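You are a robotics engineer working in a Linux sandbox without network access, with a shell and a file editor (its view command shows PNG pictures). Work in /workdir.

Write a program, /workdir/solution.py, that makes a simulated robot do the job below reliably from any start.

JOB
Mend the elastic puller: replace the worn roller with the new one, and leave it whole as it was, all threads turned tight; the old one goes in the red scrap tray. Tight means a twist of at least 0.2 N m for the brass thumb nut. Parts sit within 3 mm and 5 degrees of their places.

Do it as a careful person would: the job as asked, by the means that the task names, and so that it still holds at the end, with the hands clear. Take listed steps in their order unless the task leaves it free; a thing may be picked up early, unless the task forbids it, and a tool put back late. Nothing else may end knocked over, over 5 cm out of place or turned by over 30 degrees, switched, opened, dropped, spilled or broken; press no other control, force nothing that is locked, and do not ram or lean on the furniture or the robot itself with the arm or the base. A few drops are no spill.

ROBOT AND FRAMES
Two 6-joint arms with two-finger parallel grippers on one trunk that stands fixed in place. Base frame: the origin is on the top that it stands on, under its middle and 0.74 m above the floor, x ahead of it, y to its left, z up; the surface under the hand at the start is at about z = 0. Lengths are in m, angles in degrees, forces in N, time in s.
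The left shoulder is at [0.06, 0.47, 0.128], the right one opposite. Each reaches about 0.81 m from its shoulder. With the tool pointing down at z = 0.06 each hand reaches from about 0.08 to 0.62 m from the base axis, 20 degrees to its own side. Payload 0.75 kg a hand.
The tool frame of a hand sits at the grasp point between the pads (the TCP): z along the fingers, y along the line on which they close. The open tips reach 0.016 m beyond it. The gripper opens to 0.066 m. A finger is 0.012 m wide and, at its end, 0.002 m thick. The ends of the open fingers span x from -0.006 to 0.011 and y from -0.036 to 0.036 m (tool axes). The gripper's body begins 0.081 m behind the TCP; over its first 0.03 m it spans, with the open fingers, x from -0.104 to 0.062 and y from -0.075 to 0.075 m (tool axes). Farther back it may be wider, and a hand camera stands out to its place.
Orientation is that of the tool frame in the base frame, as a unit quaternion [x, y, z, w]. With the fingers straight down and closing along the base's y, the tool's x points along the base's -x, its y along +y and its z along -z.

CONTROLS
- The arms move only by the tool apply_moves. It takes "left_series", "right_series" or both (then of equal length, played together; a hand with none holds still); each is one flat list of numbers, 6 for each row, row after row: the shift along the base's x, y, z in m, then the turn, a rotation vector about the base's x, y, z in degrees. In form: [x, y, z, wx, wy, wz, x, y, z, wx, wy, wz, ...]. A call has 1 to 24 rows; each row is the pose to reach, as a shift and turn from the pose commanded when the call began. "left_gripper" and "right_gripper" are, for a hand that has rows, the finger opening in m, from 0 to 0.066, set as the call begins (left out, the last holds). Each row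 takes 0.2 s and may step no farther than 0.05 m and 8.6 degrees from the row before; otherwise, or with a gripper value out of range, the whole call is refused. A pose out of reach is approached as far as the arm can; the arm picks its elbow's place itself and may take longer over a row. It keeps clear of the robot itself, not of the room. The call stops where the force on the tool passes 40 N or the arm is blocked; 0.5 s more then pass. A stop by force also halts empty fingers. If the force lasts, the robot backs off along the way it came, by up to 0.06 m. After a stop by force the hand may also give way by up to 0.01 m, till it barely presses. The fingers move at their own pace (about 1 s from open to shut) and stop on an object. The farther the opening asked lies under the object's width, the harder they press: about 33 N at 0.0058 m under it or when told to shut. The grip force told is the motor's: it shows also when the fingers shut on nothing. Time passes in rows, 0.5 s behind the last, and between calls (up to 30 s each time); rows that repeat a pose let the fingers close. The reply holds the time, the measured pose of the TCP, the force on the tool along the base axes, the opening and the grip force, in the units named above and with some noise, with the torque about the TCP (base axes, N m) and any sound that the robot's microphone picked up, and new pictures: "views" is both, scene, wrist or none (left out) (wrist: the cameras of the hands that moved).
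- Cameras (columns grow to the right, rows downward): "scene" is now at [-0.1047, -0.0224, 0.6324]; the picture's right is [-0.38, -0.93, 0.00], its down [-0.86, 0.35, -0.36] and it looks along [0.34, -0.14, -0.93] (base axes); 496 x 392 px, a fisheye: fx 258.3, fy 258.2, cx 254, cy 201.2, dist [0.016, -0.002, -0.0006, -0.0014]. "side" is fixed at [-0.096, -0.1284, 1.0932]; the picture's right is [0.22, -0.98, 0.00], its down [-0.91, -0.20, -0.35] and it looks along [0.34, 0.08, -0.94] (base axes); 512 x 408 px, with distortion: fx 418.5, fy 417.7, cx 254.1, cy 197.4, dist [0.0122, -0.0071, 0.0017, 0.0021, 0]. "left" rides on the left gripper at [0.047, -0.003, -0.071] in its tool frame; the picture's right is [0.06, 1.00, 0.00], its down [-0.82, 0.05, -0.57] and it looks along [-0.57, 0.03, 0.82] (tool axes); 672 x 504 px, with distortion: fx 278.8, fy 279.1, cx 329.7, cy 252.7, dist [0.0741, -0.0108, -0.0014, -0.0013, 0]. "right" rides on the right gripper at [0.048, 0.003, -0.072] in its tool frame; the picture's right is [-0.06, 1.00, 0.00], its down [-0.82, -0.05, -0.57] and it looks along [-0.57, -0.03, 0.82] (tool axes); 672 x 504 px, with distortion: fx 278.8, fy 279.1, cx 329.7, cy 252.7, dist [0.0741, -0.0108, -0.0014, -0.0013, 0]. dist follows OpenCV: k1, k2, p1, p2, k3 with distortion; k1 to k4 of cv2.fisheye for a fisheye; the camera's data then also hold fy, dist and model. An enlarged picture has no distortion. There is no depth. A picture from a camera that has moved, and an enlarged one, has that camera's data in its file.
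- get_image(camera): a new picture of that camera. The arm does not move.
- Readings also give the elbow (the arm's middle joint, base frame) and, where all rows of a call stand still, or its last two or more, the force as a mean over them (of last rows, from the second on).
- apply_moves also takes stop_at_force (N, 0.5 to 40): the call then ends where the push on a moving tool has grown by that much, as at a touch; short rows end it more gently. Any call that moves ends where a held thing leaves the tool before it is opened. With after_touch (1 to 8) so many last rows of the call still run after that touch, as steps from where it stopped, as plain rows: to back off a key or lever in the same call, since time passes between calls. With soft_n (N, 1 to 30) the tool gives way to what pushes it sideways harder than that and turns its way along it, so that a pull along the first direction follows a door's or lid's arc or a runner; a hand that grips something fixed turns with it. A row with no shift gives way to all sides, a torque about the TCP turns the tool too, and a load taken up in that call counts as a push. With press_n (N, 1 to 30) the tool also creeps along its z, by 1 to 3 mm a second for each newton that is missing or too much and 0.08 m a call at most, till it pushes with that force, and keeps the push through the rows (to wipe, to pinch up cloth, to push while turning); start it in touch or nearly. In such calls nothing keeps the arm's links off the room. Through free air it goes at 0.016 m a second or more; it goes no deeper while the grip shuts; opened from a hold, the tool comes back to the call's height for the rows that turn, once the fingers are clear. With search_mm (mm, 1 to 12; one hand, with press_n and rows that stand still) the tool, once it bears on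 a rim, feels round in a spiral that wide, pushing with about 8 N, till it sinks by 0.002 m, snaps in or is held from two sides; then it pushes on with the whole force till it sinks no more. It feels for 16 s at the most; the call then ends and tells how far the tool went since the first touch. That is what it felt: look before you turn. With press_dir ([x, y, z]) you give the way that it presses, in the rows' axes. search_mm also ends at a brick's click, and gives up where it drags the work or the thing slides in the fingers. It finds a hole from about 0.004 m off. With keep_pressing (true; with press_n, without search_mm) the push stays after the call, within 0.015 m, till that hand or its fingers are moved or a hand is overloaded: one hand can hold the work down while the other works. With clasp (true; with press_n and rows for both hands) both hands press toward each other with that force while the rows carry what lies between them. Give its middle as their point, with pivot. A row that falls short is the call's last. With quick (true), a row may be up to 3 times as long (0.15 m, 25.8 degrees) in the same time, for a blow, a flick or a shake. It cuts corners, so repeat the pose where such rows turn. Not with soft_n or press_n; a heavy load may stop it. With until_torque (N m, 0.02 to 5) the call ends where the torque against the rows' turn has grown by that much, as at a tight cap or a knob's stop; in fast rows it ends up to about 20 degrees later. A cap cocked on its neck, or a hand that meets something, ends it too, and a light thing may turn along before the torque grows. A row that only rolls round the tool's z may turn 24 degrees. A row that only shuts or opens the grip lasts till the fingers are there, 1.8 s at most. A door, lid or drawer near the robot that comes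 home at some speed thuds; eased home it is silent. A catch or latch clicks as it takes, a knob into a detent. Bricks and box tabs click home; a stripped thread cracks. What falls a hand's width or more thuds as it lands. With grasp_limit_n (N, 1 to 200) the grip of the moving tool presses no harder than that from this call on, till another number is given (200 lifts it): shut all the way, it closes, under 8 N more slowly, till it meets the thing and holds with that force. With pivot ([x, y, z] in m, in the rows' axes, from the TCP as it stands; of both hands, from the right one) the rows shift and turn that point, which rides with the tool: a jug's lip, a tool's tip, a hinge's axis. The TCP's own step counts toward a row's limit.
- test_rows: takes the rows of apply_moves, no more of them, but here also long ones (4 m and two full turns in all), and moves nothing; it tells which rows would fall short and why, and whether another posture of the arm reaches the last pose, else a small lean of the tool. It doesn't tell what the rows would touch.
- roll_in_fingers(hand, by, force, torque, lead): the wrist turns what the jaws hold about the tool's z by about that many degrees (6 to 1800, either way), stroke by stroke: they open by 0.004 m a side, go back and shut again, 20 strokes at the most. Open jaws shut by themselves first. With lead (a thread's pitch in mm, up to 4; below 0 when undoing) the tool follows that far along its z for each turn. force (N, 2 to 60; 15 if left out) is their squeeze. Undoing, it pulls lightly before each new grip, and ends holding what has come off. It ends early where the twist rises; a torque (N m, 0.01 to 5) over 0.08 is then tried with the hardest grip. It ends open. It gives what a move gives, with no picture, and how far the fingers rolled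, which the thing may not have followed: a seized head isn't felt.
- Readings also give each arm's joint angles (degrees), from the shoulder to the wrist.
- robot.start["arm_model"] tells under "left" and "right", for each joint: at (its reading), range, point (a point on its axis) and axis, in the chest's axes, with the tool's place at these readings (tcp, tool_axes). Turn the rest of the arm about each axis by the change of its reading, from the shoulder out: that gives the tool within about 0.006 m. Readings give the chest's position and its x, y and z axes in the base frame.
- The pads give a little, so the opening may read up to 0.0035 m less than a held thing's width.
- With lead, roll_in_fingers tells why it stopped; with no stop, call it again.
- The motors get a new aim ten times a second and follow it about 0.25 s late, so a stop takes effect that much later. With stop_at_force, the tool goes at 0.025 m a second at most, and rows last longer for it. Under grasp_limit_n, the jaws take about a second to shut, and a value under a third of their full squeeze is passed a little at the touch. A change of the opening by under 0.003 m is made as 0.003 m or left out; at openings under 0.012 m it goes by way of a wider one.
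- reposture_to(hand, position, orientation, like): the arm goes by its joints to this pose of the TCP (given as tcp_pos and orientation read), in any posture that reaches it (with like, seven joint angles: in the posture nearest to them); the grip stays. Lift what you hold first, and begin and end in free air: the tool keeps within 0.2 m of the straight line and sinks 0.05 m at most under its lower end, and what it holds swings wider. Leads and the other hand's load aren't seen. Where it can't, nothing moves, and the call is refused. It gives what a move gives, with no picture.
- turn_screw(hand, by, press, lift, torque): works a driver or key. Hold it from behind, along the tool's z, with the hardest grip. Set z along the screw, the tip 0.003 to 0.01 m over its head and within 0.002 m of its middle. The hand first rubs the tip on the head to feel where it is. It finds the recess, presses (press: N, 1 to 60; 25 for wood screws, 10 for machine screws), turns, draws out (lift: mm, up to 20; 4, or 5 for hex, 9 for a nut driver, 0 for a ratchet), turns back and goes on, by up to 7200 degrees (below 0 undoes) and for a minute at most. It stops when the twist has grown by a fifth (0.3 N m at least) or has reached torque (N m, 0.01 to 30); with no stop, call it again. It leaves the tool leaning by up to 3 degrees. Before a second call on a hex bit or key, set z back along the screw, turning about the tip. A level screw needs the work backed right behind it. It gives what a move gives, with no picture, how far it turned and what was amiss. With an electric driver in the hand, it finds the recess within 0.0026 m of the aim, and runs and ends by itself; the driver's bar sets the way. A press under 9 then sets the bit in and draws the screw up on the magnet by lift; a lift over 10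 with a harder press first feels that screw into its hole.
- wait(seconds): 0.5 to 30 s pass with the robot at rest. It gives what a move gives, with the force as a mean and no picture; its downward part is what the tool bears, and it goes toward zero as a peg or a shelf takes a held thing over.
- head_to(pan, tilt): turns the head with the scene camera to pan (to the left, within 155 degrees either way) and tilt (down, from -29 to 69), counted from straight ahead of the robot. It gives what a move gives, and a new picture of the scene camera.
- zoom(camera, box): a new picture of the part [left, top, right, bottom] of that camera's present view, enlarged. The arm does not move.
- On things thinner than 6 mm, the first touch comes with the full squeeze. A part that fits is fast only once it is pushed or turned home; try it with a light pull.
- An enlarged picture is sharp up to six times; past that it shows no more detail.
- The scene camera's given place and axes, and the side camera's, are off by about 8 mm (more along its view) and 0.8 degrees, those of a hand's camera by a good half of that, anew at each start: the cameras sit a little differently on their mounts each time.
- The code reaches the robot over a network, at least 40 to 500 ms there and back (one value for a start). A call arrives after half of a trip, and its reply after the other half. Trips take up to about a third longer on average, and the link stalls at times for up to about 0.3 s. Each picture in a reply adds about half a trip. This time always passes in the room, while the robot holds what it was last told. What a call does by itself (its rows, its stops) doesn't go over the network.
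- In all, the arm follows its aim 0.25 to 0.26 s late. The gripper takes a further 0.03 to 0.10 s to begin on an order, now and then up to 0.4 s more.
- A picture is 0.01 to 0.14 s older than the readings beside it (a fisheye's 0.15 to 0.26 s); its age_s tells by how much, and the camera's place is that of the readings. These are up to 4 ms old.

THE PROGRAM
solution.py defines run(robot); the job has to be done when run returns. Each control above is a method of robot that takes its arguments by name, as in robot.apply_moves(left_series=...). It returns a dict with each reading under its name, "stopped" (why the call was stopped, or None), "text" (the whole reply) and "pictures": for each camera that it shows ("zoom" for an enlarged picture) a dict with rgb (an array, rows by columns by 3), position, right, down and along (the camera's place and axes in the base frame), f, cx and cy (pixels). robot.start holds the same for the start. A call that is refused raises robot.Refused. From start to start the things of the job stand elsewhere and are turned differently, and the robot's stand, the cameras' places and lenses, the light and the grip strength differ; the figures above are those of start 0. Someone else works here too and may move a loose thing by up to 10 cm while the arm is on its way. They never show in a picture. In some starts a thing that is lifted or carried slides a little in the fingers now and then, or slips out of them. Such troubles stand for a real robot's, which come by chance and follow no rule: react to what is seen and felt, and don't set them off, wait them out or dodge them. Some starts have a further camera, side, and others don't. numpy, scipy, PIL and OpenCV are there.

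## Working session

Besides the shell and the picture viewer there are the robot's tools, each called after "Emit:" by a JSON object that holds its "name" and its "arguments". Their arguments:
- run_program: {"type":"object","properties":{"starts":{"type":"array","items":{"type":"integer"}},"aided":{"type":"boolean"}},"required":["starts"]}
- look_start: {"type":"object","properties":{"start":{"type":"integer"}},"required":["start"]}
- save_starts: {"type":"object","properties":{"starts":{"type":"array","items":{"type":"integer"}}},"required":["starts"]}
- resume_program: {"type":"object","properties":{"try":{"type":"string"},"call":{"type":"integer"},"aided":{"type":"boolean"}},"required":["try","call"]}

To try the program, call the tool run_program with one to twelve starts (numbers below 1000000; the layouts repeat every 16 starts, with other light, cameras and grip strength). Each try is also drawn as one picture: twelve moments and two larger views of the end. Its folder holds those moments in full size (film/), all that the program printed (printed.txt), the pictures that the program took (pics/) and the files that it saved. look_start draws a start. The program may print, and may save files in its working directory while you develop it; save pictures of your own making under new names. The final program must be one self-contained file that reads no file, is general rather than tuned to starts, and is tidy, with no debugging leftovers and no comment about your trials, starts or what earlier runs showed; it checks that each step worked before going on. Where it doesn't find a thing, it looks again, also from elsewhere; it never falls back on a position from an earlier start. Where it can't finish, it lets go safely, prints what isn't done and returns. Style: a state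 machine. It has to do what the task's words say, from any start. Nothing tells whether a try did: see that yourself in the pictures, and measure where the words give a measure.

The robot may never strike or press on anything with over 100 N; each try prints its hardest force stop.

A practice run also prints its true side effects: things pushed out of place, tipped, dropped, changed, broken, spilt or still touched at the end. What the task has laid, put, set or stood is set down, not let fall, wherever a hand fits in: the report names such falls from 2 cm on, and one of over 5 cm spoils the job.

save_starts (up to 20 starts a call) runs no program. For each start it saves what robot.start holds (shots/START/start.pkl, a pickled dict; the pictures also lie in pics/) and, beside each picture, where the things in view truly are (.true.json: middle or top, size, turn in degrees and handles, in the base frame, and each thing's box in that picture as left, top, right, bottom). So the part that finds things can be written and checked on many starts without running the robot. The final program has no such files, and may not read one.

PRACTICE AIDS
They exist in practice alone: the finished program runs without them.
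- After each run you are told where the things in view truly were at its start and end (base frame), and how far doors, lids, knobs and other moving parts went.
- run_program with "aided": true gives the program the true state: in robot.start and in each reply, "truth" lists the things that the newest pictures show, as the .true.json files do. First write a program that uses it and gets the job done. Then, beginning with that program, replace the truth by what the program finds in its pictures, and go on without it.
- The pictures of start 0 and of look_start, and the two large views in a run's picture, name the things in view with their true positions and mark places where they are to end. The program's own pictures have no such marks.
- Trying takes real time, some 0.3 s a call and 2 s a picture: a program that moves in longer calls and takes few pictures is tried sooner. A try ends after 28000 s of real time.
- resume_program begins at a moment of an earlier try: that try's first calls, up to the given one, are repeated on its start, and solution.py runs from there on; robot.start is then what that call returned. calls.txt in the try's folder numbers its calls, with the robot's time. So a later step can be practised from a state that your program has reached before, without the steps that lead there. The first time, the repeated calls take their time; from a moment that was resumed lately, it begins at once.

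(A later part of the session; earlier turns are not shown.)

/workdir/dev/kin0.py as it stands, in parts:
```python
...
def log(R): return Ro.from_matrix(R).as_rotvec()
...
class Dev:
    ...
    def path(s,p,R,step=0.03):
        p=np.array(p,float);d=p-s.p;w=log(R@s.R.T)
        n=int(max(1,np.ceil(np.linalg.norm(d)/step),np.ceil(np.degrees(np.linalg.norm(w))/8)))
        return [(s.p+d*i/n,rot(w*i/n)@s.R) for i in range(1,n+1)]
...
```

View /tmp/m.png

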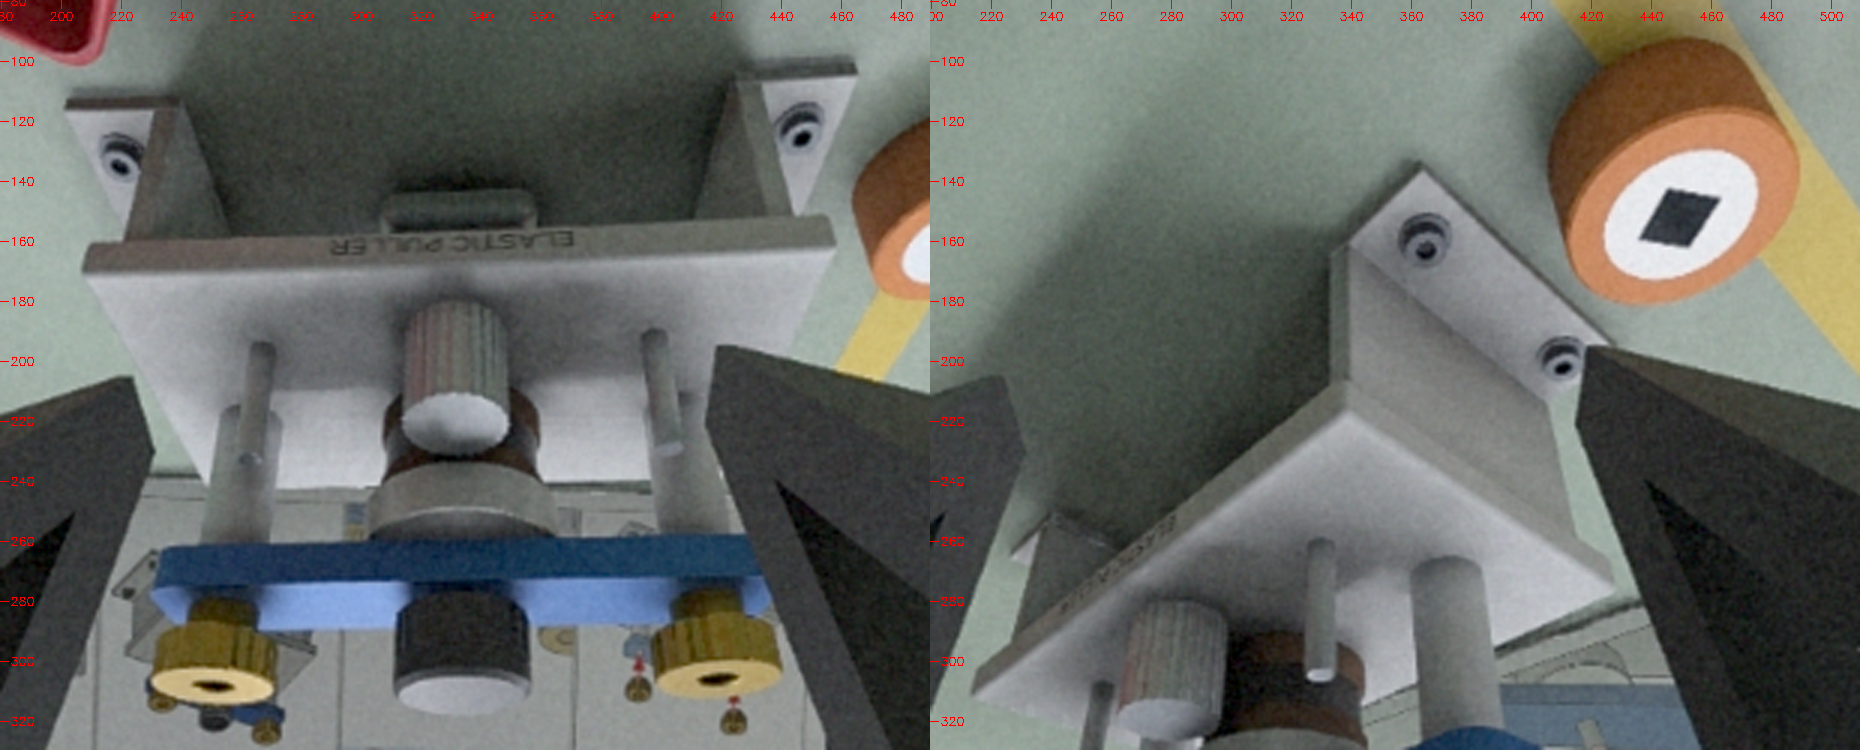

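```bash
mkdir -p /workdir/src; cd /workdir; cat > src/10_geometry.py <<'E'
import cv2
import numpy as np
from scipy.spatial import ConvexHull, cKDTree
from scipy.spatial.transform import Rotation

# ---------------------------------------------------------------- geometry
# Lengths are in mm, poses are 4x4 matrices, small motions are [shift, rotation vector].

DEG = np.pi / 180
DOWN = np.diag([-1.0, 1.0, -1.0])
UP = np.array([0.0, 0.0, 1.0])
norm = np.linalg.norm


def rot(vector):
    return cv2.Rodrigues(np.asarray(vector, float))[0]


def rotvec(matrix):
    return Rotation.from_matrix(matrix).as_rotvec()


def pose(place=(0, 0, 0), turn=np.eye(3)):
    out = np.eye(4)
    out[:3, :3], out[:3, 3] = turn, place
    return out


def inv(frame):
    return pose(-frame[:3, :3].T @ frame[:3, 3], frame[:3, :3].T)


def carry(frame, points):
    return np.asarray(points, float) @ frame[:3, :3].T + frame[:3, 3]


def upright(x, y, z=0.0, yaw=0.0):
    return pose((x, y, z), rot(UP * yaw * DEG))


def hand_down(x, y, z, yaw):
    """Tool pose with the fingers straight down; at yaw 0 they close along the base's y."""
    return pose((x, y, z), rot(UP * yaw * DEG) @ DOWN)


def yaw_of(frame):
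    return np.arctan2(-frame[0, 1], frame[1, 1]) / DEG


def tilt_of(frame):
    return np.arccos(np.clip(frame[2, 2], -1, 1)) / DEG


def wrap(angle, period=360.0):
    return (angle + period / 2) % period - period / 2


def raised(frame, height):
    return pose(frame[:3, 3] + UP * height, frame[:3, :3])


def moved(frame, motion):
    """The frame after a small motion given in its own axes."""
    return frame @ pose(motion[:3], rot(motion[3:]))


def motion_to(frame, other):
    step = inv(frame) @ other
    return np.r_[step[:3, 3], rotvec(step[:3, :3])]


def spread(shift, turn):
    """Information matrix of a pose that is known to so many mm and degrees."""
    return np.diag(1 / np.r_[np.broadcast_to(shift, 3), np.broadcast_to(turn, 3) * DEG] ** 2)


class Solid:
    """A convex lump that hides what lies behind it."""

    def __init__(self, corners):
        self.corners = np.asarray(corners, float)
        self.planes = np.unique(ConvexHull(self.corners).equations.round(5), axis=0)

    def hides(self, eye, points, margin):
        start = points @ self.planes[:, :3].T + self.planes[:, 3] - margin
        rate = (eye - points) @ self.planes[:, :3].T
        rate[np.abs(rate) < 1e-9] = 1e-9
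        at = -start / rate
        enter = np.where(rate < 0, at, 0).max(1).clip(0)
        leave = np.where(rate > 0, at, 1).min(1).clip(None, 1)
        return enter < leave

    def distance(self, points):
        return (points @ self.planes[:, :3].T + self.planes[:, 3]).max(1)


class Shape:
    """A rigid thing as solids, and the edges by which it is recognised."""

    def __init__(self):
        self.solids, self.curves, self.barrels = [], [], []

    def line(self, a, b, step=2.0):
        a, b = np.array(a, float), np.array(b, float)
        count = max(2, int(norm(b - a) / step + 0.37))
        share = (np.arange(count)[:, None] + 0.5) / count
        self.curves.append((a + share * (b - a), np.tile((b - a) / norm(b - a), (count, 1))))
        return self

    def ring(self, radius, z, x=0.0, y=0.0):
        angle = np.linspace(0, 2 * np.pi, 24 if radius < 7 else 64, endpoint=False)
        cos, sin, zero = np.cos(angle), np.sin(angle), 0 * angle
        self.curves.append((np.c_[x + radius * cos, y + radius * sin, z + zero], np.c_[-sin, cos, zero]))
        return self

    def cylinder(self, radius, low, high, x=0.0, y=0.0, edges=("top", "foot", "sides")):
        angle = np.linspace(0, 2 * np.pi, 24, endpoint=False)
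        self.solids.append(Solid([(x + radius * np.cos(a), y + radius * np.sin(a), z)
                                  for a in angle for z in (low, high)]))
        if "top" in edges:
            self.ring(radius, high, x, y)
        if "foot" in edges:
            self.ring(radius, low, x, y)
        if "sides" in edges:
            self.barrels.append((x, y, radius, low, high))
        return self

    def rectangle(self, xs, ys, z, corner=1.5, step=2.0):
        for x in xs:
            self.line((x, min(ys) + corner, z), (x, max(ys) - corner, z), step)
        for y in ys:
            self.line((min(xs) + corner, y, z), (max(xs) - corner, y, z), step)
        return self

    def box(self, xs, ys, zs):
        self.solids.append(Solid([(x, y, z) for x in xs for y in ys for z in zs]))
        return self

    def plus(self, other, at):
        """This shape together with another one that is shifted by `at`."""
        both, at = Shape(), np.asarray(at, float)
        both.solids = self.solids + [Solid(s.corners + at) for s in other.solids]
        both.curves = self.curves + [(p + at, t) for p, t in other.curves]
        both.barrels = self.barrels + [(x + at[0], y + at[1], r, lo + at[2], hi + at[2])
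                                       for x, y, r, lo, hi in other.barrels]
        return both

    def outline(self, eye):
        """Points, tangents and curve numbers of all edges, the barrels' sides as seen from `eye`."""
        curves = list(self.curves)
        for x, y, radius, low, high in self.barrels:
            away = max(np.hypot(eye[0] - x, eye[1] - y), radius)
            count = max(2, int((high - low) / 1.5 + 0.37))
            zs = low + (np.arange(count) + 1) / (count + 1) * (high - low)
            for side in (-1, 1):
                angle = np.arctan2(eye[1] - y, eye[0] - x) + side * np.arccos(radius / away)
                points = np.c_[0 * zs + x + radius * np.cos(angle), 0 * zs + y + radius * np.sin(angle), zs]
                curves.append((points, np.tile(UP, (count, 1))))
        numbers = np.concatenate([np.full(len(p), i) for i, (p, _) in enumerate(curves)])
        return np.vstack([p for p, _ in curves]), np.vstack([t for _, t in curves]), numbers

    def hides(self, eye, points, margin):
        hidden = np.zeros(len(points), bool)
        for solid in self.solids:
            hidden |= solid.hides(eye, points, margin)
        return hidden

    def distance(self, points):
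        return np.min([solid.distance(points) for solid in self.solids], axis=0)


E
cat > src/30_vision.py <<'E'
# ---------------------------------------------------------------- pictures

class View:
    """One picture with its lens, and its camera's pose as the robot tells it."""

    def __init__(self, picture):
        self.rgb = picture["rgb"]
        self.height, self.width = self.rgb.shape[:2]
        self.focal = np.array([picture["f"], picture.get("fy", picture["f"])], float)
        self.centre = np.array([picture["cx"], picture["cy"]], float)
        self.fisheye = picture.get("model") == "fisheye"
        self.dist = np.array(picture.get("dist", np.zeros(5)), float)
        axes = np.c_[picture["right"], picture["down"], picture["along"]]
        self.told = pose(np.array(picture["position"]) * 1000, Rotation.from_matrix(axes).as_matrix())
        self.tone = np.log(cv2.GaussianBlur(self.rgb.astype(np.float32), (0, 0), 0.6) + 120)

    def project(self, points):
        """Pixels of points that are given in the camera's frame."""
        points = np.atleast_2d(points)
        depth = np.maximum(points[:, 2], 1e-3)
        x, y = points[:, 0] / depth, points[:, 1] / depth
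        r2 = x * x + y * y
        if self.fisheye:
            r = np.sqrt(r2) + 1e-12
            angle = np.arctan(r)
            scale = angle * (1 + sum(k * angle ** (2 * i + 2) for i, k in enumerate(self.dist[:4]))) / r
            return np.c_[x * scale, y * scale] * self.focal + self.centre
        k1, k2, p1, p2, k3 = self.dist
        r2 = np.minimum(r2, 4.0)
        scale = 1 + r2 * (k1 + r2 * (k2 + r2 * k3))
        return np.c_[x * scale + 2 * p1 * x * y + p2 * (r2 + 2 * x * x),
                     y * scale + p1 * (r2 + 2 * y * y) + 2 * p2 * x * y] * self.focal + self.centre

    def rays(self, pixels):
        """Lines of sight, in the camera's frame, through these pixels."""
        pixels = np.asarray(pixels, float).reshape(-1, 1, 2)
        lens = np.array([[self.focal[0], 0, self.centre[0]], [0, self.focal[1], self.centre[1]], [0, 0, 1]])
        undo = cv2.fisheye.undistortPoints if self.fisheye else cv2.undistortPoints
        flat = undo(pixels, lens, self.dist[:4] if self.fisheye else self.dist).reshape(-1, 2)
        return np.c_[flat, np.ones(len(flat))]

    def on_level(self, camera, pixels, z):
        """Where these pixels lie if they show something at height z."""
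        rays = self.rays(pixels) @ camera[:3, :3].T
        return camera[:3, 3] + rays * ((z - camera[2, 3]) / np.minimum(rays[:, 2:], -1e-3))

    def shows(self, pixels, border=3):
        return ((pixels >= border) & (pixels <= [self.width - 1 - border, self.height - 1 - border])).all(-1)

    @staticmethod
    def sample(image, pixels):
        pixels = pixels.astype(np.float32)
        return cv2.remap(image, pixels[..., 0], pixels[..., 1], cv2.INTER_LINEAR, borderMode=cv2.BORDER_REPLICATE)


class Outline:
    """The edges of a shape that a view should show, with their pixels and normals."""

    def __init__(self, view, shape, seen, covers=()):
        eye = inv(seen)[:3, 3]
        points, tangents, numbers = shape.outline(eye)
        ahead = carry(seen, points)
        pixels = view.project(ahead)
        along = view.project(carry(seen, points + 0.05 * tangents)) - pixels
        stretch = norm(along, axis=1) + 1e-12
        along /= stretch[:, None]
        keep = view.shows(pixels, 5) & (ahead[:, 2] > 25) & (stretch * ahead[:, 2] > 0.012 * view.focal[0])
        keep[keep] = ~shape.hides(eye, points[keep], -0.15)
        for cover, where, margin in covers:
            back = inv(where)
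            keep[keep] = ~cover.hides(back[:3, 3], carry(back, ahead[keep]), margin)
        index = np.flatnonzero(keep)
        crowded = np.zeros(len(points), bool)
        if len(index):
            a, b = index[cKDTree(pixels[index]).query_pairs(3.0, output_type="ndarray")].T
            twins = (numbers[a] != numbers[b]) & (np.abs((along[a] * along[b]).sum(1)) > 0.8)
            crowded[a[twins]] = crowded[b[twins]] = True
        self.index, self.numbers, self.crowded = index, numbers[index], crowded[index]
        self.points, self.pixels, self.along = points[index], pixels[index], along[index]
        self.normals = self.along[:, ::-1] * [1, -1]

    def match(self, view, reach):
        """For each point: how far along its normal the likeliest edge lies, and how clear it is (0 to 1)."""
        steps = np.arange(-reach - 1.5, reach + 1.51, 0.5)
        spots = self.pixels[:, None] + steps[None, :, None] * self.normals[:, None]
        profile = sum(view.sample(view.tone, spots + side * self.along[:, None]) for side in (-1.2, 0, 1.2)) / 3
        slope = norm(profile[:, 3:] - profile[:, :-3], axis=2)
        where = (steps[3:] + steps[:-3])[1:-1] / 2
        left, middle, right = slope[:, :-2], slope[:, 1:-1], slope[:, 2:]
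        merit = np.sqrt(middle) * (middle >= left) * (middle > right) * np.exp(-0.7 * (where / reach) ** 2)
        rows, best = np.arange(len(merit)), merit.argmax(1)
        left, middle, right = left[rows, best], middle[rows, best], right[rows, best]
        offset = where[best] + (0.25 * (left - right) / np.minimum(left - 2 * middle + right, -1e-6)).clip(-0.3, 0.3)
        return offset, ((middle - 0.025) / 0.05).clip(0, 1) * (merit[rows, best] > 0)


class Fit:
    """Fits a shape's pose in the camera's frame (`seen`) to the edges of a view.

    `share` is the part of the expected edges that was found, `info` what the picture alone tells of the pose.
    """

    def __init__(self, view, shape, guess, prior, covers=(), reaches=(7, 4, 2.5, 1.5), begin=None):
        self.seen = guess if begin is None else begin
        self.share, self.count, self.info = 0.0, 0.0, np.zeros((6, 6))
        for reach in reaches:
            outline = Outline(view, shape, self.seen, covers)
            if len(outline.points) < 12:
                self.share = self.count = 0.0
                return
            offset, clear = outline.match(view, reach)
            found = outline.pixels + offset[:, None] * outline.normals
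            weight = clear * np.where(outline.crowded, 0.15, 1.0) / (0.7 + 0.15 * reach) ** 2
            for scale in (1.0, 0.7, 0.45, 0.3):
                miss = self.miss(view, outline, found, self.seen)
                slopes = np.array([(self.miss(view, outline, found, moved(self.seen, 1e-4 * e)) - miss) / 1e-4
                                   for e in np.eye(6)]).T
                trust = weight / (1 + (miss / (scale * reach + 0.15)) ** 2) ** 2
                self.info = slopes.T @ (slopes * trust[:, None])
                pull = prior @ motion_to(self.seen, guess) - slopes.T @ (trust * miss)
                self.seen = moved(self.seen, np.linalg.solve(self.info + prior, pull))
        self.outline, self.found = outline, found
        self.hits = clear * (np.abs(self.miss(view, outline, found, self.seen)) < 0.9)
        self.count, self.share = self.hits.sum(), self.hits.mean()

    @staticmethod
    def miss(view, outline, found, seen):
        return ((view.project(carry(seen, outline.points)) - found) * outline.normals).sum(1)


def likely_poses(view, shape, guess, radius, covers=(), count=3):
    """Slides the expected outline up to `radius` pixels over the view; gives the poses where it suits best."""
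    outline = Outline(view, shape, guess, covers)
    if len(outline.points) < 12:
        return []
    soft = cv2.GaussianBlur(view.tone, (0, 0), 1.2)
    gx, gy = (cv2.Sobel(soft, cv2.CV_32F, *order) / 8 for order in ((1, 0), (0, 1)))
    xx, xy, yy = (gx * gx).sum(2), (gx * gy).sum(2), (gy * gy).sum(2)
    power = xx + yy + 1e-9
    clear = ((np.sqrt(power) - 0.008) / 0.035).clip(0, 1) / power
    maps = [np.pad(cv2.GaussianBlur(m * clear, (0, 0), 1.2), radius) for m in (xx - yy, 2 * xy)]
    size = 2 * radius + 1
    score = np.zeros((size, size), np.float32)
    for (u, v), (nx, ny) in zip(outline.pixels.round().astype(int), outline.normals):
        score += (nx * nx - ny * ny) * maps[0][v:v + size, u:u + size] + 2 * nx * ny * maps[1][v:v + size, u:u + size]
    middle = carry(guess, outline.points).mean(0)
    poses = []
    for _ in range(count):
        u, v = cv2.minMaxLoc(score)[3]
        cv2.circle(score, (u, v), 5, -1e6, -1)
        ray = view.rays(view.project(middle) + [u - radius, v - radius])[0]
        poses.append(pose(turn=rot(np.cross(middle / norm(middle), ray / norm(ray)))) @ guess)
    return poses


def search(view, shape, guess, prior, radius, covers=(), count=3):
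    """The best fit of a shape whose place in the view is known only to `radius` pixels."""
    fits = [Fit(view, shape, guess, prior, covers, (9, 6, 4, 2.5, 1.5), begin)
            for begin in likely_poses(view, shape, guess, radius, covers, count) or [guess]]
    return max(fits, key=lambda fit: fit.count)


E
cat > dev/viz.py <<'E'
import cv2, numpy as np
def draw(view,items,box=None,s=3,gamma=0.7):
    """items: list of (pixels, hits or None)"""
    x0,y0,x1,y1=box or (0,0,view.width,view.height)
    im=view.rgb[y0:y1,x0:x1]; im=(255*(im/255.)**gamma).astype(np.uint8)
    im=np.ascontiguousarray(cv2.resize(im,None,fx=s,fy=s,interpolation=cv2.INTER_CUBIC))
    for px,h in items:
        for i,(u,v) in enumerate(px):
            c=(0,255,255) if h is None else ((0,255,0) if h[i]>0.3 else (255,0,0))
            if abs(u)<5000 and abs(v)<5000: cv2.circle(im,(int(((u-x0+.5)*s-.5)*16),int(((v-y0+.5)*s-.5)*16)),14 if s>1.5 else 8,c,-1,cv2.LINE_AA,4)
    return im
def sheet(ims,cols,out='/tmp/m.png'):
    h=max(i.shape[0] for i in ims);w=max(i.shape[1] for i in ims)
    M=np.zeros((h*((len(ims)+cols-1)//cols),w*cols,3),np.uint8)
    for k,i in enumerate(ims): M[k//cols*h:k//cols*h+i.shape[0],k%cols*w:k%cols*w+i.shape[1]]=i
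    cv2.imwrite(out,M[:,:,::-1])
def ticks(im,box,s,step=20):
    x0,y0,x1,y1=box
    for x in range(-(-x0//step)*step,x1,step):
        X=int((x-x0+.5)*s); cv2.line(im,(X,0),(X,8),(255,0,0)); cv2.putText(im,str(x),(X-12,20),0,.4,(255,0,0))
    for y in range(-(-y0//step)*step,y1,step):
        Y=int((y-y0+.5)*s); cv2.line(im,(0,Y),(8,Y),(255,0,0)); cv2.putText(im,str(y),(10,Y+4),0,.4,(255,0,0))
    return im
E
cat > /tmp/g2.py <<'E'
import sys,pickle; sys.path.insert(0,'dev')
exec(open('src/10_geometry.py').read()+open('src/30_vision.py').read())
from scipy.optimize import least_squares
np.set_printoptions(linewidth=200,precision=2,suppress=True)
st,lg=pickle.load(open('runs/006_start0/log.pkl','rb'))
sh=[r for t,p,R,r in lg if t=='shot']
st,lg3=None,None
names=dict(xf=-50,xb=30,yw=75,zt=64,zb=56,ix=-32,iz=92,px=-34,py=42,pz=90,fy=95,fz=4,bx=-38,by=85,bz=9,bx2=18)
def pts(g):
    return {28:[((0,-54,134),(250.5,308)),((0,54,134),(418,305.5)),((0,0,137),(333.5,311)),((g['xf'],-g['yw'],g['zt']),(207,170.5)),((g['xf'],g['yw'],g['zt']),(458,161)),((g['xf'],-g['yw'],g['zb']),(209,160)),((g['xb'],-g['yw'],g['zt']),(250,242)),
     ((g['ix'],0,g['iz']),(331.5,220.5)),((g['px'],-g['py'],g['pz']),(263,233)),((g['px'],g['py'],g['pz']),(402,229)),((g['xf'],-g['fy'],g['fz']),(201,116.5)),((g['xf'],g['fy'],g['fz']),(465,104.5)),((g['xf'],g['fy'],0),(464,99.5)),((g['bx'],-g['by'],g['bz']),(219.5,134.5)),((g['bx'],g['by'],g['bz']),(446.5,125)),((-13,-64,116),(236,275))],
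     29:[((g['xf'],g['yw'],g['zt']),(338.5,216)),((g['xf'],g['yw'],g['zb']),(338,206)),((g['xf'],-g['yw'],g['zt']),(214,310)),((g['xb'],g['yw'],g['zt']),(427,276)),((g['ix'],0,g['iz']),(279.5,319)),((g['px'],g['py'],g['pz']),(329.5,304.5)),((g['xf'],g['fy'],g['fz']),(363.5,136)),((g['bx'],g['by'],g['bz']),(365,162.5)),((g['bx2'],g['by'],g['bz']),(410.5,202))]}
V={i:View(sh[i]['pictures']['right']) for i in (28,29)}
W=pose((295,-110,0))
def res(x):
    g=dict(zip(names,x)); out=[(x[:len(names)]-np.array(list(names.values())))/20]
    for k,(i,l) in enumerate(pts(g).items()):
        m=x[len(names)+6*k:][:6]; S=inv(moved(V[i].told,m))@W
        out.append((V[i].project(carry(S,[p for p,u in l]))-np.array([u for p,u in l])).ravel()); out.append(m/[20,20,20,.2,.2,.2])
    return np.concatenate(out)
r=least_squares(res,np.r_[list(names.values()),np.zeros(12)]);print(dict(zip(names,r.x.round(1).tolist())),r.x[-12:].reshape(2,6)/[1,1,1,DEG,DEG,DEG],np.abs(r.fun).max())
# fingers: tip corners in tool frame, assuming y=+-33
T=pose(np.array(sh[28]['right_tcp_pos'])*1000,Rotation.from_quat(sh[28]['right_orientation']).as_matrix());M=inv(T)@V[28].told;print(M)
for u,y in [((223.5,205),-33),((230.5,230),-33),((418.5,194.5),33),((414.5,220.5),33),((98,503),-33),((577,503),33)]:
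    d=M[:3,:3]@V[28].rays(u)[0];print(u,M[:3,3]+d*(y-M[1,3])/d[1])
E
python3 /tmp/g2.py
```

```text
{'xf': -52.4, 'xb': 28.9, 'yw': 77.4, 'zt': 61.7, 'zb': 53.6, 'ix': -32.9, 'iz': 88.9, 'px': -27.7, 'py': 44.9, 'pz': 93.0, 'fy': 95.1, 'fz': 5.5, 'bx': -39.1, 'by': 85.8, 'bz': 8.0, 'bx2': 10.2} [[ 3.94  9.21 -4.38  2.46 -0.4  -0.46]
 [ 7.19  1.03 -4.44  0.71 -1.62 -2.03]] 2.6048101886360087
[[ -0.06  -0.82  -0.57  47.34]
 [  1.    -0.05  -0.03   3.12]
 [ -0.    -0.57   0.82 -71.14]
 [  0.     0.     0.     1.  ]]
(223.5, 205) [  9.97 -33.    11.64]
(230.5, 230) [  1.11 -33.    11.03]
(418.5, 194.5) [ 4.03 33.   24.69]
(414.5, 220.5) [-6.88 33.   25.18]
(98, 503) [ -4.51 -33.   -56.54]
(577, 503) [ -4.62  33.   -57.65]
```

```bash
cd /workdir; cat > dev/bundle.py <<'E'
def bundle(G,make,items,fixed=(),reach=2.0,sig=3.0):
    """items: list of dict(view,seen,covers,key). One Gauss-Newton step over dims G and poses; returns G, sigmas"""
    names=[k for k in G if k not in fixed]; n=len(names)
    keys={it.get('key') for it in items}
    S={k:make(G,k) for k in keys}; D={k:[make({**G,m:G[m]+1e-3},k) for m in names] for k in keys}
    H=np.eye(n)/sig**2;g=np.zeros(n);back=[];rr=[]
    for it in items:
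        v,seen,key=it['view'],it['seen'],it.get('key')
        o=Outline(v,S[key],seen,it['covers'])
        off,cl=o.match(v,reach);found=o.pixels+off[:,None]*o.normals
        m=Fit.miss(v,o,found,seen);w=cl*np.where(o.crowded,.15,1)/(1+(m/(0.4*reach))**2)**2
        A=np.array([(Fit.miss(v,o,found,moved(seen,1e-4*e))-m)/1e-4 for e in np.eye(6)]).T
        eye=inv(seen)[:3,3];B=[]
        n0=len(S[key].outline(eye)[0])
        for d in D[key]:
            P=d.outline(eye)[0]
            B.append((((v.project(carry(seen,P[o.index]))-found)*o.normals).sum(1)-m)/1e-3 if len(P)==n0 else 0*m)
        B=np.array(B).T
        AA=np.linalg.inv(A.T@(A*w[:,None])+it.get('prior',spread(10,5)));AB=A.T@(B*w[:,None]);Am=A.T@(w*m)
        H+=B.T@(B*w[:,None])-AB.T@AA@AB;g+=B.T@(w*m)-AB.T@AA@Am;back.append((AA,AB,Am));rr.append(np.sqrt((w*m*m).sum()/w.sum()))
    dx=-np.linalg.solve(H,g)
    for it,(AA,AB,Am) in zip(items,back): it['seen']=moved(it['seen'],-AA@(Am+AB@dx))
    return {**G,**{k:G[k]+d for k,d in zip(names,dx)}},dict(zip(names,np.sqrt(np.diag(np.linalg.inv(H))))),np.mean(rr)
def tcp_of(r): return pose(np.array(r['right_tcp_pos'])*1000,Rotation.from_quat(r['right_orientation']).as_matrix())
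E
cat > /tmp/g3.py <<'E'
import sys,pickle,time; sys.path.insert(0,'dev')
exec(open('src/10_geometry.py').read()+open('src/30_vision.py').read()+open('dev/bundle.py').read())
from viz import *
np.set_printoptions(linewidth=200,precision=2,suppress=True)
G=dict(xf=-52,xb=28,yw=77,zt=62,zb=54,ix=-33,iz=89,ir=11,px=-28,py=45,pz=93,pr=2.5,fy=95,fz=5,bx=-40,by=86,bz=9,bx2=14,br=5,post=8,nr=12.4,nh=4.3,nR=12.8,nz=124,nc=7.5,wr=14,wR=15,bw=13,bl=68,fr=22.5,ny=54,ntop=134,wtop=137,bt=116,bb=106)
def make(g,key=None):
    s=Shape();xs=(g['xf'],g['xb']);ys=(-g['yw'],g['yw'])
    s.box(xs,ys,(g['zb'],g['zt'])).rectangle(xs,ys,g['zt'],3,3).rectangle(xs,ys,g['zb'],3,3)
    s.cylinder(g['ir'],g['zt'],g['iz'],g['ix'],0,('top',))
    for k in(-1,1):
        s.cylinder(g['pr'],g['zt'],g['pz'],g['px'],k*g['py'],('top','sides'))
        s.cylinder(g['post'],g['zt'],106,0,k*54,('sides',))
        s.box(xs,(k*70,k*g['yw']),(0,g['zb'])).box(xs,(k*70,k*g['fy']),(0,g['fz']))
        s.line((xs[0]+2,k*g['fy'],g['fz']),(xs[1]-2,k*g['fy'],g['fz']),4)
        for x in xs: s.line((x,k*80,g['fz']),(x,k*93,g['fz']),4)
        for x in (g['bx'],g['bx2']): s.ring(g['br']/2,g['bz'],x,k*g['by'])
        s.cylinder(g['nr'],g['nz'],g['ntop'],0,k*g['ny'],('top',)).ring(g['nh'],g['ntop'],0,k*g['ny']).cylinder(g['nR'],g['nz'],133,0,k*g['ny'],('foot','sides')).cylinder(g['nc'],116,g['nz'],0,k*g['ny'],('foot','sides'))
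    s.cylinder(g['wr'],119,g['wtop'],edges=('top',)).cylinder(g['wR'],119,136,edges=('foot','sides'))
    xs=(-g['bw'],g['bw']);ys=(-g['bl'],g['bl'])
    s.box(xs,ys,(g['bb'],g['bt'])).rectangle(xs,ys,g['bt'],7).rectangle(xs,ys,g['bb'],7)
    s.cylinder(g['fr'],92,104).cylinder(20,66,92,edges=())
    return s
def fingers(w):
    s=Shape()
    for k in (-1,1): s.solids.append(Solid([(x,k*(w/2+y),z) for x,y,z in [(-6,0,16),(6,0,16),(-6,2,16),(6,2,16),(-8,0,-70),(30,0,-70),(-8,30,-70),(30,30,-70)]]))
    return s
items=[]
for run,c in (('006_start0',(295,-110,0)),('006_start3',(345,-110,0))):
    st,lg=pickle.load(open(f'runs/{run}/log.pkl','rb'))
    S=make(G)
    for i,r in enumerate([r for t,p,R,r in lg if t=='shot']):
        v=View(r['pictures']['right']);cov=[(fingers(r['right_width']*1000),inv(v.told)@tcp_of(r),4)]
        t=time.time();f=search(v,S,inv(v.told)@pose(c),spread(20,4),50,cov)
        items.append(dict(view=v,seen=f.seen,covers=cov,r=r,c=c,run=run,i=i))
print(time.time()-t)
use=[it for it in items if it['i'] not in (24,25,26,27)]
for reach in (4,4,3,2,2,1.5,1.5,1.5):
    G,sg,rms=bundle(G,make,use,('ny','ntop'),reach)
print(rms,' '.join(f'{k}={G[k]:.2f}({sg.get(k,0):.2f})' for k in G))
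S=make(G);ims=[]
for it in items:
    f=search(it['view'],S,inv(it['view'].told)@pose(it['c']),spread(20,4),50,it['covers']);it['seen']=f.seen;it['info']=f.info;it['share']=f.share
    if (it['run'][-1],it['i']) in (('0',3),('3',11),('3',28),('0',20)): ims.append(draw(it['view'],[(f.outline.pixels,f.hits)],(150,10,510,330),2.4))
print(np.array([it['share'] for it in items]))
sheet(ims,2)
pickle.dump([{k:v for k,v in it.items() if k not in('view','covers')} for it in items],open('/tmp/items.pkl','wb'))
E
python3 /tmp/g3.py
```

```text
0.24620985984802246
0.2541292863266383 xf=-51.89(0.04) xb=28.28(0.14) yw=75.82(0.04) zt=62.39(0.09) zb=54.38(0.11) ix=-33.02(0.03) iz=89.90(0.05) ir=10.88(0.01) px=-28.27(0.03) py=44.11(0.03) pz=93.87(0.06) pr=2.62(0.01) fy=94.13(0.08) fz=3.82(0.17) bx=-40.87(0.13) by=84.77(0.11) bz=8.86(0.20) bx2=14.40(0.14) br=5.11(0.13) post=7.95(0.03) nr=12.48(0.01) nh=4.46(0.01) nR=12.67(0.02) nz=124.15(0.05) nc=7.47(0.05) wr=13.71(0.01) wR=14.66(0.02) bw=12.98(0.01) bl=68.04(0.05) fr=22.96(0.02) ny=54.00(0.00) ntop=134.00(0.00) wtop=137.66(0.03) bt=115.83(0.03) bb=106.02(0.05)
[0.8  0.85 0.8  0.87 0.88 0.77 0.79 0.81 0.87 0.86 0.84 0.78 0.74 0.68 0.7  0.77 0.79 0.83 0.83 0.83 0.82 0.77 0.79 0.71 0.72 0.66 0.72 0.7  0.82 0.79 0.8  0.8  0.78 0.79 0.79 0.8  0.86 0.8  0.87
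 0.86 0.79 0.75 0.82 0.88 0.83 0.87 0.8  0.74 0.68 0.68 0.8  0.55 0.82 0.33 0.87 0.83 0.78 0.78 0.72 0.74 0.64 0.75 0.37 0.83 0.41 0.79 0.77 0.8  0.79 0.8 ]
```

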